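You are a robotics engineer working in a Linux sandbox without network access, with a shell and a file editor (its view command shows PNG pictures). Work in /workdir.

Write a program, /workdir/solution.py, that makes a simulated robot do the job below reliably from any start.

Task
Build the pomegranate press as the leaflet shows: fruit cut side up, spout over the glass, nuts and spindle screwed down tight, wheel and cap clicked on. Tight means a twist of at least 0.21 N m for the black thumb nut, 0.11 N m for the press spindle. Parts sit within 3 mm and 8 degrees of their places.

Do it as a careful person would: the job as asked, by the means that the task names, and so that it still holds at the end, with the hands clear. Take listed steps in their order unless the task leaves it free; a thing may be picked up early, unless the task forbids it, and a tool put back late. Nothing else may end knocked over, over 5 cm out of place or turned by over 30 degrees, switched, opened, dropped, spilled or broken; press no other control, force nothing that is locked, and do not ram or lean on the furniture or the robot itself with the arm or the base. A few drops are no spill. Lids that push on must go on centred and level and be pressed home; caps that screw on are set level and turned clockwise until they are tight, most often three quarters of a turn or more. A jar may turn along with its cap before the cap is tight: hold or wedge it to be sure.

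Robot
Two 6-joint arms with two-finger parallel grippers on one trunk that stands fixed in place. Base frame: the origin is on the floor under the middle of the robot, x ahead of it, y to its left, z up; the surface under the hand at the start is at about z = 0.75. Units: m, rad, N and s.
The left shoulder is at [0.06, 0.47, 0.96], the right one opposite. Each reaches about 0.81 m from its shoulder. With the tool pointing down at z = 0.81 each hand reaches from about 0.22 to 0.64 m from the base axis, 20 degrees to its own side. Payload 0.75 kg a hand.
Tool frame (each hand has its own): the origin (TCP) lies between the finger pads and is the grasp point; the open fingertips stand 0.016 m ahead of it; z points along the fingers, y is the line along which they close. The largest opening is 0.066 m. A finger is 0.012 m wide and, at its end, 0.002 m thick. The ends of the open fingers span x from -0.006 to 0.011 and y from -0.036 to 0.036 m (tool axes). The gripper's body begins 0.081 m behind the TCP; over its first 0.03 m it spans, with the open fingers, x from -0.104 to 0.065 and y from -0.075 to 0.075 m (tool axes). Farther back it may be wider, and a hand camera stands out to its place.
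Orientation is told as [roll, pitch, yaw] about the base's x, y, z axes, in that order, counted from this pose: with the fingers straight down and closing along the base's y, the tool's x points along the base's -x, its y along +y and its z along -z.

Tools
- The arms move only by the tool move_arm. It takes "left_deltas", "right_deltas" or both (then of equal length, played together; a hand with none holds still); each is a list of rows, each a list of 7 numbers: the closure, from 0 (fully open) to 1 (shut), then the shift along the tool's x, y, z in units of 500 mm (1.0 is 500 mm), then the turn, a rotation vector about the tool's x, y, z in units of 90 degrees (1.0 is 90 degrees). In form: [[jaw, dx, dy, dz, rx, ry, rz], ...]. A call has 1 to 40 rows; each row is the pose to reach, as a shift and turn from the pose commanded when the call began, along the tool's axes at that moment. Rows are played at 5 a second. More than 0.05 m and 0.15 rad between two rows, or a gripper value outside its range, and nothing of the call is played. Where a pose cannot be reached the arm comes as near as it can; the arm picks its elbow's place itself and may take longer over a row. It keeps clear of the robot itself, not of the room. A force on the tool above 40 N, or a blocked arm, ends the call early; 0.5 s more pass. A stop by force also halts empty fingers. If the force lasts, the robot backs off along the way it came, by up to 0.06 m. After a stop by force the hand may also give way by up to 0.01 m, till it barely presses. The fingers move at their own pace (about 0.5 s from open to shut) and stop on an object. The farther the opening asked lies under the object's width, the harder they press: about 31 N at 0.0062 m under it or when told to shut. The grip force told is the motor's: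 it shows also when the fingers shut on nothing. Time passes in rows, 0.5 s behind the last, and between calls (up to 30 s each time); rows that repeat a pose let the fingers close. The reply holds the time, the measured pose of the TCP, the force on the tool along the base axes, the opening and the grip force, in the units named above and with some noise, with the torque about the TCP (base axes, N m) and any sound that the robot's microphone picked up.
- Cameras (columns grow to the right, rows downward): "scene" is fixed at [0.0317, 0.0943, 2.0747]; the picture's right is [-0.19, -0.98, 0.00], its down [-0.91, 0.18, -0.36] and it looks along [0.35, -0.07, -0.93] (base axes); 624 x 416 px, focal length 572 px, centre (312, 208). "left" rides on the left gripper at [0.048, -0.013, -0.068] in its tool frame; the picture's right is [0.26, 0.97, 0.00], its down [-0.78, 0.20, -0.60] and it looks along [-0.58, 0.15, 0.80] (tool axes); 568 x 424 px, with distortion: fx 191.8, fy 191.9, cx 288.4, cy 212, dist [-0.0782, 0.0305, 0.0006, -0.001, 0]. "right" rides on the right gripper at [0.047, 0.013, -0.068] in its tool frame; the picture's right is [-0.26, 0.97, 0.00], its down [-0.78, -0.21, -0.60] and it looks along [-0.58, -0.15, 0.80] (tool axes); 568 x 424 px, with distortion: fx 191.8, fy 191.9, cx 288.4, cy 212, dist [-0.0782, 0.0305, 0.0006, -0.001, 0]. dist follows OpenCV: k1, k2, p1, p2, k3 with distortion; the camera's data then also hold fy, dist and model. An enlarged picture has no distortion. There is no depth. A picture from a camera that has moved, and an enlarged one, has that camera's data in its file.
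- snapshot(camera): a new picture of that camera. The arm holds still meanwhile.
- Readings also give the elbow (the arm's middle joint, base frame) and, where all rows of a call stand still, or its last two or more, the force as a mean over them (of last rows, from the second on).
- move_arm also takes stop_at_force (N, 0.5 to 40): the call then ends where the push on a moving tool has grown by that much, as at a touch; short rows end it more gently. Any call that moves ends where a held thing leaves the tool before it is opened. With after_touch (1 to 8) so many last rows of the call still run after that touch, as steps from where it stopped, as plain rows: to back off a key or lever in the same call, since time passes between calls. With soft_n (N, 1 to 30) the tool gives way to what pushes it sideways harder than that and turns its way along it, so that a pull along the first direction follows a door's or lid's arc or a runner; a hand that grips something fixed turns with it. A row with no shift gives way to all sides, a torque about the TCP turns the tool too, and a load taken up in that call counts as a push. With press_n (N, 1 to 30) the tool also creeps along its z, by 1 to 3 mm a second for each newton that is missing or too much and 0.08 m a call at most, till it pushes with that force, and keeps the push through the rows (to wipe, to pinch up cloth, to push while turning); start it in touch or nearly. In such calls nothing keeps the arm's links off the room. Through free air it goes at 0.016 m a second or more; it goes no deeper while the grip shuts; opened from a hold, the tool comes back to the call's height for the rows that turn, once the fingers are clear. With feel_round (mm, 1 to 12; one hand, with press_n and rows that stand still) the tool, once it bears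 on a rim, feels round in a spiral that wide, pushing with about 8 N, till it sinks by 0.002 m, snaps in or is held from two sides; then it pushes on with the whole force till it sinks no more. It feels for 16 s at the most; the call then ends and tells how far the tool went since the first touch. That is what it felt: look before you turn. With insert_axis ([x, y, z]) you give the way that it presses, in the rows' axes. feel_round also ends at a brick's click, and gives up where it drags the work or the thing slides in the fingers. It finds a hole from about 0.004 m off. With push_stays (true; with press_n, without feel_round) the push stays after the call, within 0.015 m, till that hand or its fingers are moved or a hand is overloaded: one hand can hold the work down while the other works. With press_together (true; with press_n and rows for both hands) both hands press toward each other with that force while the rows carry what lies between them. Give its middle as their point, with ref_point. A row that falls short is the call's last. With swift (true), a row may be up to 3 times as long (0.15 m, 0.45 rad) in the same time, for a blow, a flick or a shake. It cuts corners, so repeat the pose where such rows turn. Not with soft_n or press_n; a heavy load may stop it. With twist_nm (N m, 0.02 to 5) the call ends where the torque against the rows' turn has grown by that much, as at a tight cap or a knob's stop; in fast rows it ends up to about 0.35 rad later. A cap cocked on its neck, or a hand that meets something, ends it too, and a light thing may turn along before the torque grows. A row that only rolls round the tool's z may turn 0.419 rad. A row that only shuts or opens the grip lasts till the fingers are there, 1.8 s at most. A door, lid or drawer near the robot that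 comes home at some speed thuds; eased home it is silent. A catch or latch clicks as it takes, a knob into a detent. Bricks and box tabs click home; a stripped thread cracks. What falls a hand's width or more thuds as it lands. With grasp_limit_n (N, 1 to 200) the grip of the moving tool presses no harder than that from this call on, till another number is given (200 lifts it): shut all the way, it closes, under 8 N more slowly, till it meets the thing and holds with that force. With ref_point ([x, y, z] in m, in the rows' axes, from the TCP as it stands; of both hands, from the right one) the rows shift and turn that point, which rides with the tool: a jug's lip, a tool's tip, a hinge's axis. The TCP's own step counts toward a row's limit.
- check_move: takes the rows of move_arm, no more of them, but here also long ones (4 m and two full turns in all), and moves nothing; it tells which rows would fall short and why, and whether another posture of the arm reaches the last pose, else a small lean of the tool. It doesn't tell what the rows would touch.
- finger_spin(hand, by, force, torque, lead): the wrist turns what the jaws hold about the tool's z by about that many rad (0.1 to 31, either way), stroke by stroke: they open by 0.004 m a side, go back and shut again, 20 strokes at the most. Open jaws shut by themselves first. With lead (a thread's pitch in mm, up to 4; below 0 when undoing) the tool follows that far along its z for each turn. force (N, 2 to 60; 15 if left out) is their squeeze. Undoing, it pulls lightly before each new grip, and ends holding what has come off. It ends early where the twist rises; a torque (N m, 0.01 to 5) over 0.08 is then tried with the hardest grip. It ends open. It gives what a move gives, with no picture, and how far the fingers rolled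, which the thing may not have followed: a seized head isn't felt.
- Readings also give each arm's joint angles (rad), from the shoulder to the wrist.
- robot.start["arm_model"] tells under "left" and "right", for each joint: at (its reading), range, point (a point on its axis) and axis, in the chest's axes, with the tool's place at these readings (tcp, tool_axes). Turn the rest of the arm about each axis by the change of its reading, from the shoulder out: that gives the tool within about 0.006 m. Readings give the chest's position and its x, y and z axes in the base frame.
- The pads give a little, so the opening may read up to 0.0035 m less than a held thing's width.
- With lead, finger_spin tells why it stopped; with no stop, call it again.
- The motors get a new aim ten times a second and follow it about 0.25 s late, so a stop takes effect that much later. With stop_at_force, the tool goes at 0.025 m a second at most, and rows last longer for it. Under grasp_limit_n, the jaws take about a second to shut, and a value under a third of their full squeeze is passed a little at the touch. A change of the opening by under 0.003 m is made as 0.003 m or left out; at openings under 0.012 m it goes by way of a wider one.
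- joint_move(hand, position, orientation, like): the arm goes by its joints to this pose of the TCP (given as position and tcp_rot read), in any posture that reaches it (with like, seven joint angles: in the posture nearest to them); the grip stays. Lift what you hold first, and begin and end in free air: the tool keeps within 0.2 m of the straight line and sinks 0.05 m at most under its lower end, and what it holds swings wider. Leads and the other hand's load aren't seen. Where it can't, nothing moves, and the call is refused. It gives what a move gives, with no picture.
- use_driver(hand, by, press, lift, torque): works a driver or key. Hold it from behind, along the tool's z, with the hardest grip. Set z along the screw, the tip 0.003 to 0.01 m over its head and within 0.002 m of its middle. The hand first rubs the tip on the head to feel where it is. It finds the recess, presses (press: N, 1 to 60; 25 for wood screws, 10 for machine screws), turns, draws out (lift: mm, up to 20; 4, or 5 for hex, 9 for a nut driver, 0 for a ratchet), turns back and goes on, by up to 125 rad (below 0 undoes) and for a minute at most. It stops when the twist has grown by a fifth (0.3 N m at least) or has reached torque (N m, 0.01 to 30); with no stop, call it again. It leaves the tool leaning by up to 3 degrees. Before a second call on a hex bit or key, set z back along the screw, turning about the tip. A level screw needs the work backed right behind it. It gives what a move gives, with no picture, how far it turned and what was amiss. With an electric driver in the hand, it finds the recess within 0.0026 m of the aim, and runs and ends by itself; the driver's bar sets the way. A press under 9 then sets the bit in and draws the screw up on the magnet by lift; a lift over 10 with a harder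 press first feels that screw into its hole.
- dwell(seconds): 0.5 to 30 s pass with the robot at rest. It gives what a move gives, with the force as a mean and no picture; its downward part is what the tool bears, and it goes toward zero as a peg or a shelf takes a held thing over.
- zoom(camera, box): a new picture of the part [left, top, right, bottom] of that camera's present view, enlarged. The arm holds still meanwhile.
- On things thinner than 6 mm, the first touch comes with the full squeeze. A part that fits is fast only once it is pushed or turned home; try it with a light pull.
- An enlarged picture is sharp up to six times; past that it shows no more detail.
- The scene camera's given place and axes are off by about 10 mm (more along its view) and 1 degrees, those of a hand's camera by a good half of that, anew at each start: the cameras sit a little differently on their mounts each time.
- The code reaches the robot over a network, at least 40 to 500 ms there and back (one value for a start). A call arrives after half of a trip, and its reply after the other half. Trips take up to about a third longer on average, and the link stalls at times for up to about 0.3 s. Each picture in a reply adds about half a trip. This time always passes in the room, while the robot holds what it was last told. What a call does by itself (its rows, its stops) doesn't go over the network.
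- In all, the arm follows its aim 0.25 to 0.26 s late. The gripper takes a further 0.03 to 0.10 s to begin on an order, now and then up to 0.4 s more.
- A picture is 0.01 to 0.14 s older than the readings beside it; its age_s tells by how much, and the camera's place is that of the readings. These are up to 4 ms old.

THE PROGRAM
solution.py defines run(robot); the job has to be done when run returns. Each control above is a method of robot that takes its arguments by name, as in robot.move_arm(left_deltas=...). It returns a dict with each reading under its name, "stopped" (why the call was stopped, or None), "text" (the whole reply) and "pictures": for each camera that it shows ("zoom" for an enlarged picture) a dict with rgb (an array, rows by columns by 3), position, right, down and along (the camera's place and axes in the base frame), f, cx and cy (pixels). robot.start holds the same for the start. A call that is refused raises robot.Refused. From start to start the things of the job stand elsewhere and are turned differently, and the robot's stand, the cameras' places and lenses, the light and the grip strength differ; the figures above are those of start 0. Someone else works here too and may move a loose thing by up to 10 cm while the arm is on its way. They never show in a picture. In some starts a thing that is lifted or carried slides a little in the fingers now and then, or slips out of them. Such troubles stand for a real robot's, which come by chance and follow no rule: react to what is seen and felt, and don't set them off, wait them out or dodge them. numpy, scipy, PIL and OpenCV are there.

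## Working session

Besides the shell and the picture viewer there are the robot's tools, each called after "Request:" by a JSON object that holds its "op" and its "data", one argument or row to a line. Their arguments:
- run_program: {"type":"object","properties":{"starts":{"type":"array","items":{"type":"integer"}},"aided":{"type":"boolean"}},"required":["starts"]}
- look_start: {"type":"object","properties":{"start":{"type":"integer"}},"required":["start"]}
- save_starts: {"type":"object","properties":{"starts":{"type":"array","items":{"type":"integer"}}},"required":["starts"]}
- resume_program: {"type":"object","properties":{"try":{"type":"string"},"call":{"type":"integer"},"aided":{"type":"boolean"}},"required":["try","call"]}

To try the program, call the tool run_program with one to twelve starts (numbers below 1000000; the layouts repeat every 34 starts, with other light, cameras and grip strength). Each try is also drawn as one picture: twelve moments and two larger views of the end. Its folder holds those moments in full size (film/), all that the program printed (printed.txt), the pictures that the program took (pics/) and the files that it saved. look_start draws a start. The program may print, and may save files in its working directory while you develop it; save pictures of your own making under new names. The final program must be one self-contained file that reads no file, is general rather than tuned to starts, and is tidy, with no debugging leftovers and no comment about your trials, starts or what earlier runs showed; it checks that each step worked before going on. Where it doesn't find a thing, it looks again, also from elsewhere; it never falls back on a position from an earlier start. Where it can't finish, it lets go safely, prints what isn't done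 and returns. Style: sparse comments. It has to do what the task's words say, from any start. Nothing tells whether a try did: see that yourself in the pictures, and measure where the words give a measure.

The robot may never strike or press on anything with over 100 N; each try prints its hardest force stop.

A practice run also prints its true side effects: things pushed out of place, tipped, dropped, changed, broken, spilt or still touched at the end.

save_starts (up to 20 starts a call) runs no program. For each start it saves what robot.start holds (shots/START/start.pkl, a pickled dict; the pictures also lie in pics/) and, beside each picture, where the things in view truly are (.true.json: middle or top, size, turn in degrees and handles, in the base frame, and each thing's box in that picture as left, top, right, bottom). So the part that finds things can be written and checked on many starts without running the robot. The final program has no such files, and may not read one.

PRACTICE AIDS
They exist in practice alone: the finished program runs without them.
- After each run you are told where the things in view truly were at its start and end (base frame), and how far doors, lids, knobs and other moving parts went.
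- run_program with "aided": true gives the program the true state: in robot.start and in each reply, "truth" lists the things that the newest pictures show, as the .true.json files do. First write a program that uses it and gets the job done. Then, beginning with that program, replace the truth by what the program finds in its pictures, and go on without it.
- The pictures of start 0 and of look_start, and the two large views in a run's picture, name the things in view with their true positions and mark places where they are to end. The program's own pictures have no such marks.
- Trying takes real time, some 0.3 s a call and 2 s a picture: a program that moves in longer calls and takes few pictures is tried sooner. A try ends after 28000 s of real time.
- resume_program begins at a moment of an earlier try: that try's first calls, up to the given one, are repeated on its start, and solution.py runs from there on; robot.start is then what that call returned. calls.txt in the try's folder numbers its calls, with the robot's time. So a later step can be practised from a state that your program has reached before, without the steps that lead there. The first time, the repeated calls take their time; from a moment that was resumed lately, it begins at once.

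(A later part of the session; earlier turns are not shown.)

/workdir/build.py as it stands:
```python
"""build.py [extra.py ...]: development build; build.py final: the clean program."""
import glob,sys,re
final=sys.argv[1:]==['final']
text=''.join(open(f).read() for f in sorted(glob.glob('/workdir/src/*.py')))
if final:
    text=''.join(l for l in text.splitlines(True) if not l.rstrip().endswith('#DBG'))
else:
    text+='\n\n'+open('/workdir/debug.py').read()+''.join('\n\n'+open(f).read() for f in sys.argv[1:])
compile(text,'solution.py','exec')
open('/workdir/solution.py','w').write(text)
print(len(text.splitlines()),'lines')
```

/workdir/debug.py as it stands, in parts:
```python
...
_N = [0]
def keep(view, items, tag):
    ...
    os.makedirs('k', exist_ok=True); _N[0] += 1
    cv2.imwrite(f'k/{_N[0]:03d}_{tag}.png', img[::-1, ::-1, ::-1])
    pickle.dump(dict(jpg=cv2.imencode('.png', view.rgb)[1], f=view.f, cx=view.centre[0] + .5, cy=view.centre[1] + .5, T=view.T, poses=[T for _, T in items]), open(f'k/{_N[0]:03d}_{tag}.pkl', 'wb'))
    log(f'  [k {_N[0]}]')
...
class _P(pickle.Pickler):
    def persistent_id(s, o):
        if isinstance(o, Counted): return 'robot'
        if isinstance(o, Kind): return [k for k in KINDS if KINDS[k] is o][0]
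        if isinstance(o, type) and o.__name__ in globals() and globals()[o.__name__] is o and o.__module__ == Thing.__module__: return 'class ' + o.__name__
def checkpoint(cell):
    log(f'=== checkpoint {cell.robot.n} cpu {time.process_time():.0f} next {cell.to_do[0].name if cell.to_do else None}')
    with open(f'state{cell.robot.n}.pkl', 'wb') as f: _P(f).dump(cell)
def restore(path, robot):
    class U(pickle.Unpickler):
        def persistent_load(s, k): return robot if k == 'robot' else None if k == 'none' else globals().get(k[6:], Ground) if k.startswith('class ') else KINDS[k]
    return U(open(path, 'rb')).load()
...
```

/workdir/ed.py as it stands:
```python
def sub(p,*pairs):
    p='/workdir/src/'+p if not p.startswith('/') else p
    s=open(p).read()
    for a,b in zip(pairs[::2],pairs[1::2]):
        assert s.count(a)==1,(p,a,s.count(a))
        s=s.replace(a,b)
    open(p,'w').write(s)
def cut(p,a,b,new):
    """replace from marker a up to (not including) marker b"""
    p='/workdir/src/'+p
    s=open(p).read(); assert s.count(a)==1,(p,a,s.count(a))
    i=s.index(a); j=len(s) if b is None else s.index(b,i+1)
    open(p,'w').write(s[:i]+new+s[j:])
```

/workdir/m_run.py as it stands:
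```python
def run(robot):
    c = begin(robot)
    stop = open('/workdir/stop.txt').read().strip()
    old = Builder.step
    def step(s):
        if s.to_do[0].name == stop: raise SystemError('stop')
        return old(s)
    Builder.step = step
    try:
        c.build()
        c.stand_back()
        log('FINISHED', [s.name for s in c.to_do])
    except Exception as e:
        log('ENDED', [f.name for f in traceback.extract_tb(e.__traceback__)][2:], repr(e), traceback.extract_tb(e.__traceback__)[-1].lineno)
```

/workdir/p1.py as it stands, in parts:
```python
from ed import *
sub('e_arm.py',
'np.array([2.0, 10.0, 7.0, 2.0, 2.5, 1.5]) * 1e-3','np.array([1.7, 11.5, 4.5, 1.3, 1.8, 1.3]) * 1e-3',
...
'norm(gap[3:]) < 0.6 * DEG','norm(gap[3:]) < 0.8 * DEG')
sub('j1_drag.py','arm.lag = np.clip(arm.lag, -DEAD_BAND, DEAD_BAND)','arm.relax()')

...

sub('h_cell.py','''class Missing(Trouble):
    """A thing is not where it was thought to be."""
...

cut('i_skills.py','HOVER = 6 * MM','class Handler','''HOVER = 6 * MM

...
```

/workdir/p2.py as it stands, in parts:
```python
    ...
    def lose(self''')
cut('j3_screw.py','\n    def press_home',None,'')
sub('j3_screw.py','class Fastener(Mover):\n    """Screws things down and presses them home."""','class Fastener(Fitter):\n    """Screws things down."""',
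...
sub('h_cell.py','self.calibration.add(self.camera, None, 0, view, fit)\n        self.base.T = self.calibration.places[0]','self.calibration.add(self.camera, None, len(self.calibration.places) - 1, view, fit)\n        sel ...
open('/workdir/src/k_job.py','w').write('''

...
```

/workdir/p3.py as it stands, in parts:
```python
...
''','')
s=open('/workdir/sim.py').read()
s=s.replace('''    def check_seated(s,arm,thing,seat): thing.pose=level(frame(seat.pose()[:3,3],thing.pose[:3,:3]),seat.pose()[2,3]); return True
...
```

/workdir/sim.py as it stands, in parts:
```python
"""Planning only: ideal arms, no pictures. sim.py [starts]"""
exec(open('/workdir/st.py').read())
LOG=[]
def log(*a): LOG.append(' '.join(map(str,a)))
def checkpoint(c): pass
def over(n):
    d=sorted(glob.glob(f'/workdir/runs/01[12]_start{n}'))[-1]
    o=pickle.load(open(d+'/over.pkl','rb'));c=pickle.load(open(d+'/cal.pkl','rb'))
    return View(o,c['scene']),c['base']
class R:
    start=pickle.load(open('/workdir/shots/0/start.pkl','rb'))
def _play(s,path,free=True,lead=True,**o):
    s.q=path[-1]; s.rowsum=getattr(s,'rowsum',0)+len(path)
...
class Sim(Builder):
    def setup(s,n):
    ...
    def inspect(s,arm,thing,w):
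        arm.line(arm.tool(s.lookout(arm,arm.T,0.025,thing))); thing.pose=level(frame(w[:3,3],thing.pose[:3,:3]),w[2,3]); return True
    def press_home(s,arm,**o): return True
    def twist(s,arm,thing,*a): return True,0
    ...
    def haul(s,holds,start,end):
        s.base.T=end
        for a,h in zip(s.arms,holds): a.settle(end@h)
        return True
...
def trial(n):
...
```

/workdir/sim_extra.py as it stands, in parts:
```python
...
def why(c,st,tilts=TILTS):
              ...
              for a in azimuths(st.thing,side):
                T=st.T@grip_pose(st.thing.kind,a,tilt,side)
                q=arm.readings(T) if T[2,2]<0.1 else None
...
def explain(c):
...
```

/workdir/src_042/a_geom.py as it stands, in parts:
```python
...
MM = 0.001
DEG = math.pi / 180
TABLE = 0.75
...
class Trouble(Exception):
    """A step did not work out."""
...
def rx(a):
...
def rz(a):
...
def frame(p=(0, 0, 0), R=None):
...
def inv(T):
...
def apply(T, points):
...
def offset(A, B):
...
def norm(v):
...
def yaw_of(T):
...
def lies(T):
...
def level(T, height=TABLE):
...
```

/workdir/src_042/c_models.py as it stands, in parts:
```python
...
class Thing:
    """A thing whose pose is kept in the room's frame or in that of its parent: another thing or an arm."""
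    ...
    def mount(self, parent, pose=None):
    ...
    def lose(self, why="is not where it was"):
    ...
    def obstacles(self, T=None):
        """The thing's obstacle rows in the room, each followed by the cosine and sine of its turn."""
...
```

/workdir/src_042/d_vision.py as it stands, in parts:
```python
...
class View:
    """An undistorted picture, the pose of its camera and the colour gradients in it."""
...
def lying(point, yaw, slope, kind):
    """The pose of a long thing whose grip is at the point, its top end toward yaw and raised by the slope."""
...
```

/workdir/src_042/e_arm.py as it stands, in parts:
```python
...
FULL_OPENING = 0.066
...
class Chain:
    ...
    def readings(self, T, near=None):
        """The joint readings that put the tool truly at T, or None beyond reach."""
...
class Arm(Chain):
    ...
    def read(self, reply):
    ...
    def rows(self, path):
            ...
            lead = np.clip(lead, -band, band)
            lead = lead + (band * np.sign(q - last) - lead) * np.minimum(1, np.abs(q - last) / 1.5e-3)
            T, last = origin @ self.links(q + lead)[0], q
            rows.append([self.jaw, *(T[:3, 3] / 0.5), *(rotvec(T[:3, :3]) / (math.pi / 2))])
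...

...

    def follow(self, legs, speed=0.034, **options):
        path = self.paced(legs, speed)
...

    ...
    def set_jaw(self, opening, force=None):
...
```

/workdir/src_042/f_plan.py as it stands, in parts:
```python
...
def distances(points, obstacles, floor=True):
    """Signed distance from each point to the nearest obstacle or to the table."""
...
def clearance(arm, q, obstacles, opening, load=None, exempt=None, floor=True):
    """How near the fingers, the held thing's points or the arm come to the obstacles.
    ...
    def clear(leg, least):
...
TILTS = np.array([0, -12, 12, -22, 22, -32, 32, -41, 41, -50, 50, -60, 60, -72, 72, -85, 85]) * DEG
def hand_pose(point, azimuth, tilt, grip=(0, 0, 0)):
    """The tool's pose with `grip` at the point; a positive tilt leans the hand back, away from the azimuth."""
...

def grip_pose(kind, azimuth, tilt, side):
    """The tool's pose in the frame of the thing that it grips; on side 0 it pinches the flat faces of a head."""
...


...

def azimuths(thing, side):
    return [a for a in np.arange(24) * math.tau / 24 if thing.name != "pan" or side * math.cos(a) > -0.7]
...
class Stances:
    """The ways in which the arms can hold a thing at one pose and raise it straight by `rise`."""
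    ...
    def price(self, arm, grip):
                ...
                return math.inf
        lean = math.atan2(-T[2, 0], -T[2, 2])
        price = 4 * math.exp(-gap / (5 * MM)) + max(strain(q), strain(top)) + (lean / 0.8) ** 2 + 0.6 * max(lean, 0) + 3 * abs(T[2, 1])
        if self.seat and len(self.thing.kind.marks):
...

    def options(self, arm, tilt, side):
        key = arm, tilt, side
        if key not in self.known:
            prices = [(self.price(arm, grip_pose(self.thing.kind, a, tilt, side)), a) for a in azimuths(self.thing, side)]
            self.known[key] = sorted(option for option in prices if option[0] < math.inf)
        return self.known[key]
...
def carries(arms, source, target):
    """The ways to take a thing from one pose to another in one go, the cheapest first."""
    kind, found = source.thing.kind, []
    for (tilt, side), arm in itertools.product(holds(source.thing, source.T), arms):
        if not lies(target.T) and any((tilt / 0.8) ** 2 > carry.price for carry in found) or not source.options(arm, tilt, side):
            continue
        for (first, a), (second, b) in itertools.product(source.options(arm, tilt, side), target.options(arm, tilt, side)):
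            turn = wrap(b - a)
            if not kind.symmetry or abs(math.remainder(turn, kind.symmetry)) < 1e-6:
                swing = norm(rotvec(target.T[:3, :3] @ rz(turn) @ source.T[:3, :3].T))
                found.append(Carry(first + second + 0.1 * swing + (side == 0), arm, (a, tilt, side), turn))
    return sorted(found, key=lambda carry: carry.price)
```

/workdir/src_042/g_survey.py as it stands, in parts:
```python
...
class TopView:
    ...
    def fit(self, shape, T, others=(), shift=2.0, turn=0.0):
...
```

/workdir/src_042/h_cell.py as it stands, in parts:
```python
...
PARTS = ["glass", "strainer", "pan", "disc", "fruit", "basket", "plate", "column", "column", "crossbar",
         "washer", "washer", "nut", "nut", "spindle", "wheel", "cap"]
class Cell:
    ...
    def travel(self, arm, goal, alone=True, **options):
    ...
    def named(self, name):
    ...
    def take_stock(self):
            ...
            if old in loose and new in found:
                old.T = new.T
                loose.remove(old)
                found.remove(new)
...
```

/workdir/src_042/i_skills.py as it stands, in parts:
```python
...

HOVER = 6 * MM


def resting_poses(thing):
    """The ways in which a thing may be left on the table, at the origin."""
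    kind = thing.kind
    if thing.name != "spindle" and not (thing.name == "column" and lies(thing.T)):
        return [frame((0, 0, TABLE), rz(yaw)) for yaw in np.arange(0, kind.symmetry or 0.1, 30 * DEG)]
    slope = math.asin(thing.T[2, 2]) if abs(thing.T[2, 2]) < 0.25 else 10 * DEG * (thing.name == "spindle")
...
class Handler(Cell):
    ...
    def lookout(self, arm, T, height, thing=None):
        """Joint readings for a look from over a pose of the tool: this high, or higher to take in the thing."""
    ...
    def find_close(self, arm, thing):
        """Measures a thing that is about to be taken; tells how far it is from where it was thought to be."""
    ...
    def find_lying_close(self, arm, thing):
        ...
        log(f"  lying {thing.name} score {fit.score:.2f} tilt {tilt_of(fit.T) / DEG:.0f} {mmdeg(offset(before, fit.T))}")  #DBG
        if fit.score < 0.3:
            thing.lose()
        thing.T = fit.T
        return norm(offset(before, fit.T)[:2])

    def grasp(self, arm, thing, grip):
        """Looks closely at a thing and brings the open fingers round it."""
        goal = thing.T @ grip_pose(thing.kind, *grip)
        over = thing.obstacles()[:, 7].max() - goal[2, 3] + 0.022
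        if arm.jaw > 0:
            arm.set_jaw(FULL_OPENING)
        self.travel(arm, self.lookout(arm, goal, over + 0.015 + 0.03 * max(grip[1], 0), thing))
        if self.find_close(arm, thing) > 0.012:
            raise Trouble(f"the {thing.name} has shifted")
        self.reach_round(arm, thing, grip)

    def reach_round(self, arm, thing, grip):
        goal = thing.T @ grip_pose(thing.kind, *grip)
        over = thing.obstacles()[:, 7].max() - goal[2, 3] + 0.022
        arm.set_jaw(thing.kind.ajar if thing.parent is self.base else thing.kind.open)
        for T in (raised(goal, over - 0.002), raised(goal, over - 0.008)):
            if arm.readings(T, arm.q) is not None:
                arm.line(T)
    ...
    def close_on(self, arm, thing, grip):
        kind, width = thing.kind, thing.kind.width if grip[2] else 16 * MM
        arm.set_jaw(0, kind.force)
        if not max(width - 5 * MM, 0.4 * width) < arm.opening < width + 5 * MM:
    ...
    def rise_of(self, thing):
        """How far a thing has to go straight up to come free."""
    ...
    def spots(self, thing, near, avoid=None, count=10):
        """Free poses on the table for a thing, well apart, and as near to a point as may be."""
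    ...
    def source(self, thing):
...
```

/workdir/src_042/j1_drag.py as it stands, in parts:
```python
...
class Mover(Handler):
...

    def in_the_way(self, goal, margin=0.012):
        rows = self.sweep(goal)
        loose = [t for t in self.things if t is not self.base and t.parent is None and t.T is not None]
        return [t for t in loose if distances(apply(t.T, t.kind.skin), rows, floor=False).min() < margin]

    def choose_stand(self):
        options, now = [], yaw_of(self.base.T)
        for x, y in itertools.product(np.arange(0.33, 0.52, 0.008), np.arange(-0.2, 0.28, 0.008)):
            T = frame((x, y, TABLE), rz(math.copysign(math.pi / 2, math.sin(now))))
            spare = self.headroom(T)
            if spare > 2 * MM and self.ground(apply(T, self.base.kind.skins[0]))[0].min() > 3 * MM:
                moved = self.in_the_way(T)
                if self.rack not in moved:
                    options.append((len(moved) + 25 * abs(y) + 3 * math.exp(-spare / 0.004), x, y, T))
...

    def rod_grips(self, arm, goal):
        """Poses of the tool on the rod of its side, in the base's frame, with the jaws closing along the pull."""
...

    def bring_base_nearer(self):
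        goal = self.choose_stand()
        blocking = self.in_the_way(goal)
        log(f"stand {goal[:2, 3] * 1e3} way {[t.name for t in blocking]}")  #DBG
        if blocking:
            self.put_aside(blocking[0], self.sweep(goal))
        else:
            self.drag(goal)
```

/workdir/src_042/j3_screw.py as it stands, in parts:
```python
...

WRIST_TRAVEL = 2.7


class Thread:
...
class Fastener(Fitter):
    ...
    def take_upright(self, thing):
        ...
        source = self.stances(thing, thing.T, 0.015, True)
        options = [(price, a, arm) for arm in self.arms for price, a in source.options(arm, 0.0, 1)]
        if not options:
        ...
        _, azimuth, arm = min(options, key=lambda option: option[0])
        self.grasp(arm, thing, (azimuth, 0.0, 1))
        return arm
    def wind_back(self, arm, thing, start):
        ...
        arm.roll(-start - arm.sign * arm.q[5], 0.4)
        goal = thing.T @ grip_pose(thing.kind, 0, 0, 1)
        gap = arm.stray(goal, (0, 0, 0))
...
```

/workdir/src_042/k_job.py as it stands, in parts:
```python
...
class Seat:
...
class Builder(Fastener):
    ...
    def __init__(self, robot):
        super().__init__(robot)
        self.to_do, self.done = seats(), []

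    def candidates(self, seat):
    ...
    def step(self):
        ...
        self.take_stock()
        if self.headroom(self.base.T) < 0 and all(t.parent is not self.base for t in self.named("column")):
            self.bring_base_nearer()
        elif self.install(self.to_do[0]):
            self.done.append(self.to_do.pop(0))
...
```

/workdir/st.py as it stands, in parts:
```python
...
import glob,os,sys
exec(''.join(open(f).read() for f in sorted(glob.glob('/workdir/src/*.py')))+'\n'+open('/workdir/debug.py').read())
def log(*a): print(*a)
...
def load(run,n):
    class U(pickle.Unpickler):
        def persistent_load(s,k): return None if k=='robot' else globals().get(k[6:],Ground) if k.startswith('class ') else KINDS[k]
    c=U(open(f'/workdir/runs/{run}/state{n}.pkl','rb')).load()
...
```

```bash
cd /workdir && python - <<'E'
from ed import *
sub('/workdir/sim.py',"""def over(n):
""","""def over(n):
    for d in sorted(glob.glob(f'/workdir/runs/0[3-9]*_start{n}'))[::-1]:
        f=sorted(glob.glob(d+'/k/0[0-3]*_over.pkl')); st=sorted(int(x.split('state')[1][:-4]) for x in glob.glob(d+'/state*.pkl'))
        if f and st and st[0]<150:
            o=pickle.load(open(f[0],'rb')); o['rgb']=cv2.imdecode(o['jpg'],1)
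            return View(o,o['T']),load(d.split('/')[-1],st[0]).base.T
""","""thing.pose=level(frame(w[:3,3],thing.pose[:3,:3]),w[2,3]); return True
    def press_home(s,arm,**o): return True""","""thing.pose=level(frame(w[:3,3],thing.pose[:3,:3]),w[2,3]); return 0
    def press(s,arm,*a,**o): arm.clicked=True""")
sub('/workdir/debug.py',"f'k/{_N[0]:03d}_{tag}.png', img[::-1, ::-1, ::-1])","f'k/{_N[0]:03d}_{tag}.jpg', img[::-1, ::-1, ::-1], [cv2.IMWRITE_JPEG_QUALITY, 88])",
"cv2.imencode('.png', view.rgb)[1]","cv2.imencode('.jpg', view.rgb, [cv2.IMWRITE_JPEG_QUALITY, 93, cv2.IMWRITE_JPEG_SAMPLING_FACTOR, cv2.IMWRITE_JPEG_SAMPLING_FACTOR_444])[1]",
"with open(f'state{cell.robot.n}.pkl', 'wb') as f: _P(f).dump(cell)","""g = cell.ground and cell.ground.maps
    if cell.ground: cell.ground.maps = g.astype(np.float16)
    with open(f'state{cell.robot.n}.pkl', 'wb') as f: _P(f).dump(cell)
    if cell.ground: cell.ground.maps = g""",
"        if isinstance(o, Kind): return","        if isinstance(o, np.ndarray) and o.dtype == np.uint8 and o.ndim == 3: return 'img %d %d' % o.shape[:2]\n        if isinstance(o, Kind): return",
"return robot if k == 'robot' else None","return robot if k == 'robot' else np.zeros([int(v) for v in k.split()[1:]] + [3], np.uint8) if k.startswith('img ') else None")
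sub('/workdir/st.py',"return None if k=='robot' else","return None if k=='robot' else np.zeros([int(v) for v in k.split()[1:]] + [3], np.uint8) if k.startswith('img ') else")
E
export OMP_NUM_THREADS=1 OPENBLAS_NUM_THREADS=1; time python sim.py 2 5 19 6
```

```text
2 10s ['[370.  32.] '] straR0 V
      trial build step bring_base_nearer put_aside Trouble: there is no place to put the spindle aside
5 23s ['[378. -40.] '] glasL0 straR0 crosR0 glasL0 V.90
      trial build step install fit_in probe AttributeError: type object 'R' has no attribute 'truth'
19 31s ['[378.  32.] '] glasL0 discL0 nutR0 nutR0 glasL0 V.90
      trial build step install fit_in probe AttributeError: type object 'R' has no attribute 'truth'
6 28s ['[370. 144.] '] glasL0 nutL-12 capL0 glasL0 V.90
      trial build step install fit_in probe AttributeError: type object 'R' has no attribute 'truth'
real	0m50.943s
user	1m29.615s
sys	0m1.019s
```

```bash
cd /workdir && python - <<'E'
from ed import *
sub('/workdir/sim.py',"class R:\n","class R:\n    truth=None\n",
"""        s.base.T=end
""","""        for a,h in zip(s.arms,holds): log('haulgap',a.side,[round(1e3*clearance(a,a.readings(between(start,end,u)@h,a.q),s.obstacles(s.base),0.008)) for u in np.linspace(0,1,16)])
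        s.base.T=end
""")
cut('j1_drag.py','    def in_the_way(','    def choose_stand','''    def in_the_way(self, goal, margin=0.012):
        """The things that the base would come close to; it may leave from beside one."""
        rows, found = self.sweep(goal), []
        for thing in self.things:
            if thing is not self.base and thing.parent is None and thing.T is not None:
                skin = apply(thing.T, thing.kind.skin)
                if distances(skin, rows, floor=False).min() < margin:
                    gaps = np.array([distances(skin, row[None], floor=False).min() for row in rows])
                    least = max(gaps[0], 0) - 1 * MM + 0.15 * norm(rows[:, :2] - rows[0, :2])
                    found += [thing] if (gaps < np.minimum(least, margin))[1:].any() else []
        return found

''')
E
export OMP_NUM_THREADS=1 OPENBLAS_NUM_THREADS=1; cat > t.py <<'E'
import sys; sys.argv=sys.argv[:1]
exec(open('sim.py').read().split("if __name__")[0])
Sim.install=lambda s,seat: 1/0
o,c=trial(1); print([l for l in LOG if l.startswith(('haulgap','drag','stand'))])
E
python t.py & python sim.py 2 5 19; wait
```

```text
["stand [378. -40.] way ['glass', 'strainer', 'crossbar', 'nut']", "stand [378. -40.] way ['strainer', 'crossbar', 'nut']", "stand [378. -40.] way ['crossbar', 'nut']", "stand [378. -40.] way ['nut']", 'stand [378. -40.] way []', 'drag [(np.float64(0.1), 60, np.float64(0.87)), (np.float64(0.15), 41, np.float64(1.0))]', 'haulgap left [43, 41, 41, 43, 49, 43, 38, 32, 29, 29, 34, 40, 48, 52, 52, 53]', 'haulgap right [19, 13, 12, 12, 12, 14, 22, 33, 45, 54, 60, 69, 80, 91, 104, 117]', 'haulgap left [53, 53, 53, 53, 53, 53, 53, 53, 53, 53, 53, 53, 53, 53, 53, 53]', 'haulgap right [117, 117, 117, 117, 117, 117, 117, 117, 117, 117, 117, 117, 117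, 117, 117, 117]']
2 74s ['[370.  32.] '] straR0 glasL32 straR0 panL22 discL0 fruiL0 baskL-41 baskL0 platL0 coluR-41 coluR-12 crosR-22 washR-32 washR0 nutR-32 nutR-22 spinR-41 wheeR-12 capL-12 V.84 .67 .25 .46 .53 .68 .57 .89 .89 .84 .73 .82 .73 .81 .78 .58 .78
5 67s ['[378. -40.] '] glasL0 straR0 crosR0 glasL0 straR-12 panL-12 discL-12 fruiL-12 baskL0 platL-12 coluR-32 coluR-32 crosR0 washR-12 washR-12 nutR-12 nutL-41 spinR50 wheeR0 capL-22 V.90 .67 .16 .67 .45 .57 .62 .81 .86 .89 .80 .83 .81 .76 .80 .60 .80
19 57s ['[378.  32.] '] glasL0 discL0 nutR0 nutR0 glasL0 straL-12 panL-12 discL0 fruiL0 baskL0 platL0 coluR-41 coluR-12 crosR-22 washR-32 washR0 nutR-32 nutR0 V.90 .71 .25 .50 .53 .62 .57 .89 .89 .84 .73 .82 .73 .81
      trial build step install plan Trouble: no way is found to bring the spindle to its place
```

```bash
cd /workdir && export OMP_NUM_THREADS=1 OPENBLAS_NUM_THREADS=1; python - <<'E'
import json,numpy as np
for n in range(20):
    T=json.load(open(f'shots/{n}/pics/000_scene.true.json'))['things']
    d=lambda t:min(np.hypot(t['centre'][0]-.06,t['centre'][1]-y) for y in(-.47,.47))
    s=[t for t in T if 'spindle' in t['name']]; f=max(T,key=d)
    print(n,[(t['centre'],t['yaw'],t['tilt'],round(d(t),3)) for t in s],f['name'],round(d(f),3))
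E
cat > t.py <<'E'
import sys; N=int(sys.argv[1]); sys.argv=sys.argv[:1]
exec(open('sim.py').read().split("if __name__")[0])
class Stop(Exception): pass
def inst(s,seat):
    if seat.name=='spindle': raise Stop()
    t=[t for t in s.named(seat.name) if t.parent is not s.base][0]; t.pose=t.pose if t.pose is not None else frame(); t.mount(s.base,frame(seat.at)); t.seat=seat; seat.part=t; return True
Sim.install=inst
o,c=trial(N); seat=c.to_do[0]; sp=c.named('spindle')[0]; P=apply(sp.T,(0,0,sp.kind.at)); print(N,P*1e3,math.atan2(sp.T[1,2],sp.T[0,2])/DEG)
for yaw in range(0,360,15):
    sp.T=lying(P,yaw*DEG,10*DEG,sp.kind); LOG.clear()
    try: t,w,spot=c.plan(seat); print(yaw,f'{w.price:.1f}',w.arm.side[0],np.round(np.array(w.grip)/DEG),spot is None,end=' | ')
    except Trouble as e: print(yaw,'NONE',end=' | ')
E
python t.py 5 > t0.txt & python t.py 19 > t1.txt; wait; cat t0.txt; echo; cat t1.txt
```

```text
0 [([0.618, -0.278, 0.762], 153.0, 79, np.float64(0.59))] white drain disc 0.698
1 [([0.502, -0.39, 0.764], -65.0, 94, np.float64(0.449))] red press base 0.681
2 [([0.594, -0.067, 0.761], -51.0, 79, np.float64(0.669))] perforated press basket 0.719
3 [([0.364, -0.102, 0.762], -28.0, 79, np.float64(0.477))] small steel strainer 0.695
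4 [([0.428, -0.349, 0.762], 20.0, 79, np.float64(0.387))] black thumb nut 0.661
5 [([0.644, -0.076, 0.762], 82.0, 79, np.float64(0.704))] black thumb nut 0.705
6 [([0.639, -0.085, 0.762], -41.0, 79, np.float64(0.695))] press spindle 0.695
7 [([0.683, -0.321, 0.766], -14.0, 70, np.float64(0.641))] red press base 0.656
8 [([0.481, -0.228, 0.766], -177.0, 98, np.float64(0.486))] red press base 0.625
9 [([0.51, -0.357, 0.762], 176.0, 79, np.float64(0.464))] perforated press basket 0.711
10 [([0.514, -0.35, 0.765], -8.0, 96, np.float64(0.47))] red press base 0.645
11 [([0.385, 0.025, 0.762], -75.0, 79, np.float64(0.551))] red press base 0.648
12 [([0.439, -0.125, 0.771], 43.0, 79, np.float64(0.513))] press column 0.635
13 [([0.608, 0.013, 0.762], 64.0, 79, np.float64(0.714))] press spindle 0.714
14 [([0.65, -0.168, 0.762], 142.0, 79, np.float64(0.663))] red press base 0.668
15 [([0.573, -0.042, 0.762], 105.0, 79, np.float64(0.668))] black thumb nut 0.705
16 [([0.507, -0.348, 0.764], -123.0, 94, np.float64(0.463))] small steel strainer 0.718
17 [([0.634, -0.252, 0.761], 6.0, 79, np.float64(0.614))] red press base 0.647
18 [([0.608, -0.266, 0.762], 51.0, 79, np.float64(0.585))] black press plate 0.712
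19 [([0.637, -0.001, 0.762], 80.0, 79, np.float64(0.744))] press spindle 0.744
5 [ 647.4 -101.   764.7] -100.35942403576855
0 3.6 r [ 180. -122.   57.] False | 15 3.2 r [ 180. -110.   57.] False | 30 3.7 r [  0. 110.  57.] False | 45 3.9 r [ 180. -110.   57.] False | 60 3.4 r [ 165. -110.   57.] False | 75 3.4 r [ 165. -110.   57.] False | 90 4.1 r [150. -90.   0.] False | 105 4.2 r [150. -90.   0.] False | 120 4.1 r [330.  90.   0.] False | 135 6.2 r [135. -90.   0.] False | 150 6.2 r [315.  90.   0.] False | 165 4.2 r [165. -41.  57.] True | 180 3.6 r [ 0. 41. 57.] True | 195 3.1 r [180. -41.  57.] True | 210 3.2 r [180. -41.  57.] True | 225 3.9 r [180. -41.  57.] True | 240 3.9 r [180. -41.  57.] True | 255 4.8 r [15. 50. 57.] True | 270 NONE | 285 4.2 r [45. 90.  0.] False | 300 4.5 r [210. -90.   0.] False | 315 4.2 r [210. -90.   0.] False | 330 4.3 r [210. -90.   0.] False | 345 3.8 r [ 195. -110.   57.] False | 
19 [639.3 -18.3 764.5] -101.77006511475489
0 NONE | 15 10.4 r [ 15. 133.  57.] False | 30 8.1 r [  0. 133.  57.] False | 45 8.1 r [  0. 133.  57.] False | 60 10.4 r [345. 133.  57.] False | 75 NONE | 90 NONE | 105 5.1 r [135. -90.   0.] False | 120 5.9 r [315.  90.   0.] False | 135 6.2 r [315.  90.   0.] False | 150 NONE | 165 NONE | 180 NONE | 195 5.6 r [345.  32.  57.] True | 210 4.4 r [180. -32.  57.] True | 225 4.4 r [180. -32.  57.] True | 240 5.3 r [195. -32.  57.] True | 255 NONE | 270 NONE | 285 NONE | 300 5.8 r [45. 90.  0.] False | 315 5.7 r [225. -90.   0.] False | 330 5.8 r [225. -90.   0.] False | 345 NONE | 
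```

```bash
cd /workdir && python - <<'E'
from ed import *
cut('f_plan.py','def grip_pose(','def azimuths(','''def grip_pose(kind, azimuth, tilt, side=1, slant=0.0):
    """The tool's pose in the frame of the thing that it grips; slanted jaws pinch a head across its rims or faces."""
    if slant:
        grip = (3.4 * MM, 0, (22.5 if abs(slant) > 1 else 10.5) * MM)
        return frame((0, 0, kind.at), rz(azimuth) @ rx(slant)) @ hand_pose((0, 0, 0), 0, tilt, grip)
    lift = 5 * MM * (abs(math.cos(tilt)) + abs(math.sin(tilt)) - 1) if kind.at < 0.013 else 0
    point = rz(azimuth) @ (0, side * kind.aside, kind.at + lift)
    return hand_pose(point, azimuth, tilt, (2.5 * MM * (tilt != 0), 0, 10.5 * MM))


def holds(thing, T):
    """The tilts, sides and slants by which a thing at this pose may be gripped."""
    found = list(itertools.product(TILTS, (1, -1) if thing.kind.aside else (1,), (0,)))
    if lies(T):
        found += [(sign * tilt * DEG, 1, 0) for tilt in (97, 110, 122, 133) for sign in (-1, 1)]
    if lies(T) and thing.name == "spindle":
        found += [(math.pi / 2, 1, sign * math.pi / 2) for sign in (-1, 1)]
        found += [(a * tilt * DEG, 1, b * 31 * DEG) for tilt in (32, 45, 118, 130) for a in (-1, 1) for b in (-1, 1)]
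    return found


''')
sub('f_plan.py','''    def options(self, arm, tilt, side):
        key = arm, tilt, side
        if key not in self.known:
            prices = [(self.price(arm, grip_pose(self.thing.kind, a, tilt, side)), a) for a in azimuths(self.thing, side)]
''','''    def options(self, arm, hold):
        key = arm, hold
        if key not in self.known:
            prices = [(self.price(arm, grip_pose(self.thing.kind, a, *hold)), a) for a in azimuths(self.thing, hold[1])]
''','''    for (tilt, side), arm in itertools.product(holds(source.thing, source.T), arms):
        if not lies(target.T) and any((tilt / 0.8) ** 2 > carry.price for carry in found) or not source.options(arm, tilt, side):
            continue
        for (first, a), (second, b) in itertools.product(source.options(arm, tilt, side), target.options(arm, tilt, side)):
''','''    for hold, arm in itertools.product(holds(source.thing, source.T), arms):
        if not lies(target.T) and any((hold[0] / 0.8) ** 2 > carry.price for carry in found) or not source.options(arm, hold):
            continue
        for (first, a), (second, b) in itertools.product(source.options(arm, hold), target.options(arm, hold)):
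''','''0.1 * swing + (side == 0), arm, (a, tilt, side), turn)''','''0.1 * swing + (hold[2] != 0), arm, (a, *hold), turn)''')
sub('j3_screw.py','source.options(arm, 0.0, 1)','source.options(arm, UPRIGHT)','(azimuth, 0.0, 1))','(azimuth, *UPRIGHT))','grip_pose(thing.kind, 0, 0, 1)','grip_pose(thing.kind, 0, *UPRIGHT)','WRIST_TRAVEL = 2.7\n','WRIST_TRAVEL = 2.7\nUPRIGHT = (0.0, 1, 0.0)\n')
sub('f_plan.py','side=1, slant=0.0):','side, slant):')
sub('i_skills.py','''        kind, width = thing.kind, thing.kind.width if grip[2] else 16 * MM
''','''        kind = thing.kind
        width = kind.width * math.cos(grip[3]) + HEAD_HEIGHT * abs(math.sin(grip[3]))
''','HOVER = 6 * MM\n','HOVER = 6 * MM\nHEAD_HEIGHT = 16 * MM\n',
'''        if fit.score < 0.3:
            thing.lose()
        thing.T = fit.T
        return norm(offset(before, fit.T)[:2])
''','''        if fit.score < 0.3:
            thing.lose()
        thing.T = fit.T
        return norm(apply(fit.T, (0, 0, kind.at)) - centre[:3])
''')
cut('i_skills.py','        goal = thing.T @ grip_pose(thing.kind, *grip)\n        over = thing.obstacles()[:, 7].max() - goal[2, 3] + 0.022\n        if arm.jaw','    def reach_round','''        if arm.jaw > 0:
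            arm.set_jaw(FULL_OPENING)
        for _ in range(2):
            goal = thing.T @ grip_pose(thing.kind, *grip)
            over = thing.obstacles()[:, 7].max() - goal[2, 3] + 0.022
            self.travel(arm, self.lookout(arm, goal, over + 0.015 + 0.03 * max(lean_of(goal), 0), thing))
            if self.find_close(arm, thing) < 0.012:
                return self.reach_round(arm, thing, grip)
            if self.source(thing).price(arm, grip_pose(thing.kind, *grip)) == math.inf:
                break
        raise Trouble(f"the {thing.name} has shifted")

''')
sub('f_plan.py','''        lean = math.atan2(-T[2, 0], -T[2, 2])
''','''        lean = lean_of(T)
''','''def grip_pose(''','''def lean_of(T):
    return math.atan2(-T[2, 0], -T[2, 2])


def grip_pose(''')
sub('h_cell.py','''                old.T = new.T
''','''                if old.T is None or not lies(new.T) or norm(apply(inv(old.T) @ new.T, new.kind.skin) - new.kind.skin).max() > 0.012:
                    old.T = new.T
''')
sub('e_arm.py','''            lead = lead + (band * np.sign(q - last) - lead) * np.minimum(1, np.abs(q - last) / 1.5e-3)
''','''            pace = np.minimum(np.abs(q - last) / 1.5e-3, 1 if norm(q - last) < 0.04 else 0.5)
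            lead = lead + (band * np.sign(q - last) - lead) * pace
''','speed=0.034','speed=0.032')
E
sed -i 's/np.round(np.array(w.grip)\/DEG)/np.round(np.array(w.grip)[[1,3]]\/DEG)/' t.py
export OMP_NUM_THREADS=1 OPENBLAS_NUM_THREADS=1; time (python t.py 5 > t0.txt & python t.py 19 > t1.txt; wait); cat t0.txt; echo; cat t1.txt
```

```text
5 [ 647.4 -101.   764.7] -100.35942403576855
0 3.6 r [-122.    0.] False | 15 3.2 r [-110.    0.] False | 30 3.7 r [110.   0.] False | 45 3.9 r [-110.    0.] False | 60 3.4 r [-110.    0.] False | 75 3.4 r [-110.    0.] False | 90 4.1 r [ 90. -90.] False | 105 4.2 r [ 90. -90.] False | 120 4.1 r [90. 90.] False | 135 5.4 r [ 45. -31.] False | 150 3.9 r [ 45. -31.] False | 165 4.2 r [-41.   0.] True | 180 3.6 r [41.  0.] True | 195 3.1 r [-41.   0.] True | 210 3.2 r [-41.   0.] True | 225 3.9 r [-41.   0.] True | 240 3.9 r [-41.   0.] True | 255 4.8 r [50.  0.] True | 270 4.8 r [-45. -31.] False | 285 4.2 r [90. 90.] False | 300 4.5 r [ 90. -90.] False | 315 4.2 r [ 90. -90.] False | 330 4.3 r [ 90. -90.] False | 345 3.8 r [-110.    0.] False | 
19 [639.3 -18.3 764.5] -101.77006511475489
0 7.7 r [-130.   31.] False | 15 7.3 r [130. -31.] False | 30 8.1 r [133.   0.] False | 45 8.1 r [133.   0.] False | 60 7.7 r [130.  31.] False | 75 10.4 r [118.  31.] False | 90 11.1 r [118.  31.] False | 105 5.1 r [ 90. -90.] False | 120 5.9 r [90. 90.] False | 135 6.2 r [90. 90.] False | 150 NONE | 165 6.1 r [ 45. -31.] False | 180 7.3 r [-32.  31.] False | 195 5.6 r [32.  0.] True | 210 4.4 r [-32.   0.] True | 225 4.4 r [-32.   0.] True | 240 5.3 r [-32.   0.] True | 255 7.7 r [-32. -31.] False | 270 NONE | 285 NONE | 300 5.8 r [90. 90.] False | 315 5.7 r [ 90. -90.] False | 330 5.8 r [ 90. -90.] False | 345 11.6 r [118. -31.] False | 
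real	1m56.157s
user	3m28.051s
sys	0m1.941s
```

```bash
cd /workdir && python - <<'E'
from ed import *
sub('f_plan.py','''[(a * tilt * DEG, 1, b * 31 * DEG) for tilt in (32, 45, 118, 130) for a in (-1, 1) for b in (-1, 1)]''',
'''[(sign * tilt * DEG, 1, slant * DEG) for tilt in (30, 42, 124, 136) for sign in (-1, 1) for slant in (-70, -36, 36, 70)]''')
sub('i_skills.py','''        kind = thing.kind
        width = kind.width * math.cos(grip[3]) + HEAD_HEIGHT * abs(math.sin(grip[3]))
        arm.set_jaw(0, kind.force)
        if not max(width - 5 * MM, 0.4 * width) < arm.opening < width + 5 * MM:
''','''        kind, play = thing.kind, (15 if grip[3] else 5) * MM
        arm.set_jaw(0, kind.force)
        if not max(kind.width - play, 0.4 * kind.width) < arm.opening < kind.width + play:
''','HEAD_HEIGHT = 16 * MM\n','')
E
sed -i 's/range(0,360,15)/(range(0,360,15) if N==5 else (75,90,135,150,165,255,262,270,285,345))/' t.py
export OMP_NUM_THREADS=1 OPENBLAS_NUM_THREADS=1; time (python t.py 19 > t1.txt & python sim.py 13 15 > t0.txt; wait); cat t0.txt; echo; cat t1.txt; python build.py m_run.py
```

```text
13 83s ['[330.  88.] '] straL0 nutL0 capR0 glasL0 straL0 panL0 discL0 fruiL-12 baskL0 platL0 coluL-41 coluR-22 crosR-22 washL-32 washR-12 nutR-41 nutR-32 spinL90 spinL-50 wheeR-22 capR-22 V.90 .75 .19 .53 .46 .65 .57 .89 .89 .37 .79 .83 .69 .78 .77 .63 .80
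15 44s ['[498. 216.] '] glasL-12 straL-22 panL0 discL0 fruiL-12 baskL0 platL-12 coluL-22 coluL-32 crosL-22 washL-12 washL-22 nutL0 V.88 .70 .19 .52 .45 .66 .58 .89 .86 .84 .83 .79 .89
      trial build step install plan Trouble: no way is found to bring the nut to its place

19 [639.3 -18.3 764.5] -101.77006511475489
75 7.5 r [124.  36.] False | 90 5.8 r [124.  70.] False | 135 5.0 r [ 30. -70.] False | 150 5.6 r [ 30. -70.] False | 165 7.6 r [-42.  36.] False | 255 7.3 r [-42. -36.] False | 262 7.4 r [-42. -36.] False | 270 7.4 r [-42. -36.] False | 285 4.3 r [42. 70.] False | 345 6.6 r [136. -70.] False | 2581 lines
real	1m55.092s
user	3m14.802s
sys	0m1.555s
```

```bash
cd /workdir && export OMP_NUM_THREADS=1 OPENBLAS_NUM_THREADS=1; cat > t2.py <<'E'
import sys; sys.argv=sys.argv[:1]
exec(open('sim.py').read().split("if __name__")[0])
c=Sim(R); c.setup(15); print([(t.name,(t.T[:2,3]*1e3).round().tolist()) for t in c.things if t.T is not None], yaw_of(c.base.T)/DEG)
cv2.imwrite('v/o.png',cv2.resize(c.top.rgb.astype(np.uint8)[::-1,::-1,::-1],None,fx=.8,fy=.8))
o,c=trial(15); print([(t.name,(t.T[:2,3]*1e3).round().tolist()) for t in c.things if t.T is not None and t.parent is None])
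explain(c)
E
sed -i 's/grip_pose(st.thing.kind,a,tilt,side)/grip_pose(st.thing.kind,a,tilt,side,0)/' sim_extra.py; python t2.py
```

```text
[('base', [535.0, 201.0]), ('rack', [513.0, -35.0]), ('glass', [666.0, 319.0]), ('strainer', [655.0, 202.0]), ('pan', [498.0, 412.0]), ('disc', [340.0, 138.0]), ('fruit', [402.0, 541.0]), ('basket', [650.0, 406.0]), ('plate', [329.0, 401.0]), ('column', [531.0, 42.0]), ('column', [536.0, -12.0]), ('crossbar', [415.0, -35.0]), ('washer', [479.0, 22.0]), ('washer', [485.0, -38.0]), ('nut', [303.0, 64.0]), ('nut', [648.0, 72.0]), ('spindle', [533.0, -64.0]), ('wheel', [329.0, -115.0]), ('cap', [350.0, 208.0])] -89.95995737434956
[('base', [498.0, 216.0]), ('rack', [513.0, -35.0]), ('nut', [648.0, 72.0]), ('spindle', [533.0, -64.0]), ('wheel', [329.0, -115.0]), ('cap', [350.0, 208.0])]
nut [648.1  72.2 750. ] axis [0.0, 0.0, 1.0] rack [512.9 -34.9] -84 in rack [-93.1 145.2   0. ]
   left -41:-25 41:-24 -50:-27 50:-30 -60:-26 60:-21 -72:-57 72:-28
   right 
 seat
   left 0:10 -12:11 12:11 -22:11 22:10 -32:11 32:10 -41:11 41:10 -50:11 50:10 -60:11 60:10 -72:11 72:9 -85:9 85:8
   right -60:11 60:10 -72:11 72:10 -85:9 85:9
```

View /workdir/v/o.png

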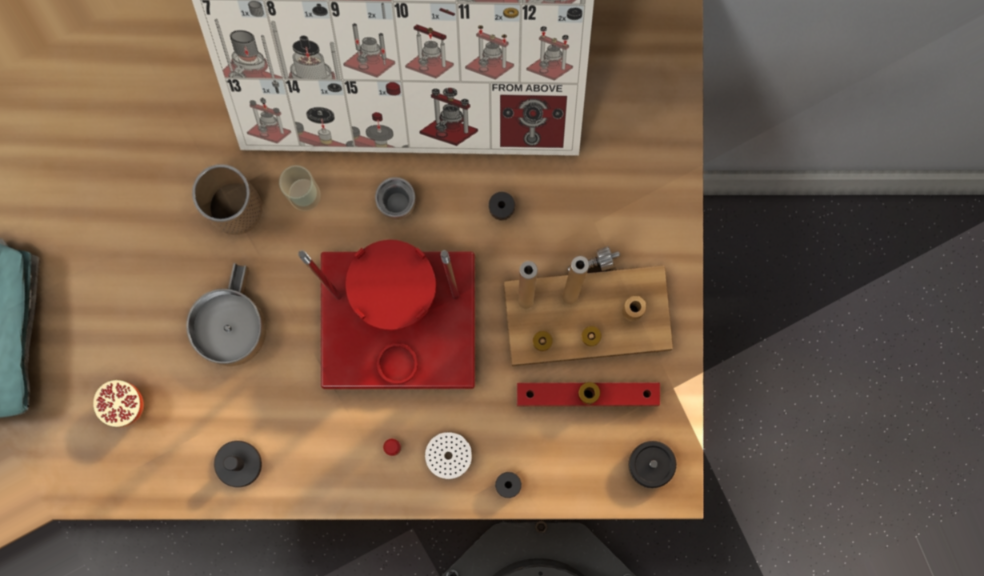

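```bash
cd /workdir && python - <<'E'
from ed import *
cut('j1_drag.py','    def choose_stand(self):','    def rod_grips','''    def stages(self, T):
        """The obstacles of the base at this pose, and then those that each step adds."""
        return [self.base.obstacles(T)] + [Thing(seat.name, T @ seat.pose()).obstacles() for seat in seats()]

    def shuts_in(self, T):
        """Whether the press, built at this pose, would keep the hands from a part when its turn comes."""
        def effort(thing, obstacles):
            source, best = Stances(thing, thing.T, self.rise_of(thing), np.vstack([self.clutter, *obstacles])), 10
            for hold, arm in itertools.product(holds(thing, thing.T), self.arms):
                if best > 2:
                    best = min([best] + [price for price, _ in source.options(arm, hold)])
            return best

        stages, moved = self.stages(T), self.in_the_way(T)
        parts = [t for t in self.things if t.name in PARTS and t.T is not None and t.parent is not self.base and t not in moved]
        return any(effort(t, stages[:PARTS.index(t.name) + 2]) > effort(t, []) + 2 for t in parts)

    def choose_stand(self):
        options, now, tried = [], yaw_of(self.base.T), []
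        for x, y in itertools.product(np.arange(0.33, 0.52, 0.008), np.arange(-0.2, 0.28, 0.008)):
            T = frame((x, y, TABLE), rz(math.copysign(math.pi / 2, math.sin(now))))
            spare = self.headroom(T)
            if spare > 2 * MM and self.ground(apply(T, self.base.kind.skins[0]))[0].min() > 3 * MM:
                moved = self.in_the_way(T)
                if self.rack not in moved:
                    options.append((len(moved) + 25 * abs(y) + 3 * math.exp(-spare / 0.004), T))
        for _, T in sorted(options, key=lambda option: option[0]):
            if all(norm(offset(T, other)) > 0.025 for other in tried):
                if not self.shuts_in(T):
                    return T
                tried.append(T)
        if not tried:
            raise Trouble("there is no room for the base within reach")
        return tried[0]

    def put_aside(self, thing, stand):
        source, options = self.source(thing), []
        obstacles = np.vstack([self.obstacles(thing), *self.stages(stand)[:PARTS.index(thing.name) + 1]])
        for spot in self.spots(thing, thing.T[:3, 3], self.sweep(stand)):
            ways = carries(self.arms, source, Stances(thing, spot, 0.02, obstacles))
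            options += [(way.price + 6 * norm(spot[:2, 3] - thing.T[:2, 3]), way, spot) for way in ways[:1]]
        if not options:
            raise Trouble(f"there is no place to put the {thing.name} aside")
        _, way, spot = min(options, key=lambda option: option[0])
        self.move_over(way, thing, spot)

''')
sub('j1_drag.py','self.put_aside(blocking[0], self.sweep(goal))','self.put_aside(blocking[0], goal)',
'''        else:
            self.drag(goal)''','''        else:
            self.drag(goal)
        return not blocking''',
'''    def bring_base_nearer(self):
''','''    def bring_base_nearer(self):
        """Clears one thing away or, once the way is free, slides the base; tells whether it has done that."""
''')
sub('k_job.py','''        self.to_do, self.done = seats(), []
''','''        self.to_do, self.done, self.sited = seats(), [], False
''','''        if self.headroom(self.base.T) < 0 and all(t.parent is not self.base for t in self.named("column")):
            self.bring_base_nearer()
''','''        too_far = self.headroom(self.base.T) < 0 and all(t.parent is not self.base for t in self.named("column"))
        self.sited = not too_far and (self.sited or not self.shuts_in(self.base.T))
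        if not self.sited:
            self.sited = self.bring_base_nearer()
''')
E
export OMP_NUM_THREADS=1 OPENBLAS_NUM_THREADS=1; time python sim.py 15 16 17 19 12 3
```

```text
15 76s ['[514. 272.] '] panL0 glasL-22 straL-22 panL0 discL0 fruiL-12 baskL0 platL0 coluL-22 coluL-32 crosL-22 washL-12 washL-22 nutL0 V.86 .70 .19 .52 .44 .66 .65 .89 .86 .84 .83 .79 .81
      trial build step install plan Trouble: no way is found to bring the nut to its place
16 42s ['[378.  48.] '] platL0 glasL0 straR41 panL22 discL0 fruiL-12 baskL0 platL0 coluR-41 coluR-22 crosR-32 washR-32 washR0 nutL22 nutR-12 spinR-50 wheeR-22 capR-22 V.90 .77 .25 .50 .45 .62 .58 .86 .89 .78 .73 .79 .94 .87 .77 .63 .80
17 52s ['[362.  32.] '] straR0 glasL0 straL-12 panL0 discL0 fruiL0 baskL-12 platL0 coluR-12 coluR-41 crosR-22 washR0 washR-32 nutR0 nutR-32 spinR97 spinR-60 wheeR-12 capR-32 V.90 .55 .19 .48 .50 .67 .60 .89 .89 .84 .82 .73 .89 .73 .78 .58 .78
19 70s ['[378.  32.] '] glasL0 discL0 nutR0 nutR0 glasL0 straL-12 panL-12 discL0 fruiL0 baskL0 platL0 coluR-41 coluR-12 crosR-22 washR-32 washR0 nutR-32 nutR0 spinR-42 spinR-41 wheeR-22 capR-22 V.90 .71 .25 .50 .53 .62 .57 .89 .89 .84 .73 .82 .73 .81 .72 .63 .80
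12 85s ['[330. 128.] '] straL0 nutL0 capR0 glasL0 straL0 panL-12 discL0 fruiL0 baskL0 platL0 coluL-22 coluR-22 crosL-22 washL-12 washR-12 nutL0 nutR-22 spinR42 spinL85 spinL-50 wheeL-22 capL0 V.90 .71 .25 .53 .51 .68 .60 .89 .89 .84 .83 .83 .86 .82 .78 .64 .85
3 57s ['[378.  40.] '] glasL0 spinR72 glasL0 straR32 panL22 discL0 fruiL-12 baskL0 platL0 coluR-41 coluR-12 crosR-22 washR-32 washR0 nutR-32 nutR0 spinR-41 wheeR-22 capR-22 V.90 .70 .25 .50 .45 .62 .57 .86 .89 .84 .73 .82 .75 .83 .78 .63 .81
real	3m24.652s
user	6m20.124s
sys	0m1.612s
```

```bash
cd /workdir && export OMP_NUM_THREADS=1 OPENBLAS_NUM_THREADS=1; cat > t2.py <<'E'
import sys; sys.argv=sys.argv[:1]
exec(open('sim.py').read().split("if __name__")[0])
c=Sim(R); c.setup(15)
def effort(thing, obstacles):
    source, best = Stances(thing, thing.T, c.rise_of(thing), np.vstack([c.clutter, *obstacles])), 10
    for hold, arm in itertools.product(holds(thing, thing.T), c.arms):
        if best > 2: best = min([best] + [price for price, _ in source.options(arm, hold)])
    return round(best,1)
old=Sim.shuts_in
def si(s,T):
    st=s.stages(T); mv=s.in_the_way(T)
    r=[(t.name,float(effort(t, st[:PARTS.index(t.name) + 2])),float(effort(t,[]))) for t in s.things if t.name in PARTS and t not in mv]
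    print(T[:2,3]*1e3,[t.name for t in mv],[x for x in r if x[1]>x[2]+1]); return old(s,T)
Sim.shuts_in=si
c.choose_stand(); Sim.shuts_in=old
o,c=trial(15); explain(c); print(LOG[-5:])
E
python t2.py
```

```text
[498. 216.] [] [('nut', 10.0, 1.6)]
[506. 240.] [] [('strainer', 1.8, 0.6), ('nut', 10.0, 1.6)]
[442. 176.] ['disc', 'cap'] [('nut', 10.0, 1.6), ('spindle', 10.0, 2.5)]
[466. 184.] ['disc', 'cap'] [('nut', 10.0, 1.6), ('spindle', 5.8, 2.5)]
[378. 192.] ['disc', 'cap'] [('spindle', 10.0, 2.5)]
[410. 192.] ['disc', 'cap'] [('nut', 10.0, 1.6), ('spindle', 10.0, 2.5)]
[490. 192.] ['disc'] [('washer', 1.4, 0.3), ('nut', 10.0, 1.6), ('cap', 1.4, 0.1)]
[434. 200.] ['disc', 'cap'] [('nut', 10.0, 1.6), ('spindle', 10.0, 2.5)]
[386. 168.] ['disc', 'nut', 'cap'] [('spindle', 10.0, 2.5)]
[458. 208.] ['disc', 'cap'] [('nut', 10.0, 1.6)]
[386. 216.] ['disc', 'cap'] [('spindle', 10.0, 2.5)]
[410. 224.] ['disc', 'cap'] [('spindle', 10.0, 2.5)]
[490. 264.] ['pan'] [('nut', 10.0, 1.6)]
[434. 232.] ['disc', 'cap'] [('nut', 10.0, 1.6)]
[466. 232.] ['disc', 'cap'] [('nut', 10.0, 1.6)]
[514. 272.] ['pan'] []
nut [648.1  72.2 750. ] axis [0.0, 0.0, 1.0] rack [512.9 -34.9] -84 in rack [-93.1 145.2   0. ]
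   left -41:-4 41:-4 -50:3 50:3 -60:-24 60:-10 -72:-57 72:-28
   right 
 seat
   left 0:10 -12:11 12:11 -22:11 22:10 -32:11 32:10 -41:11 41:10 -50:11 50:10 -60:11 60:10 -72:11 72:9 -85:9 85:9
   right -72:11 72:9 -85:9 85:9
['plan nut [(0.2, True)]', 'pick nut left az 270 tilt 0 1', '  vantage 0.81 [ -0. -22.  15.]', '  sink [-0.  0. -0.  0.  0.  0.]', '  sink [-0.   0.  -1.5  0.   0.   0. ]']
```

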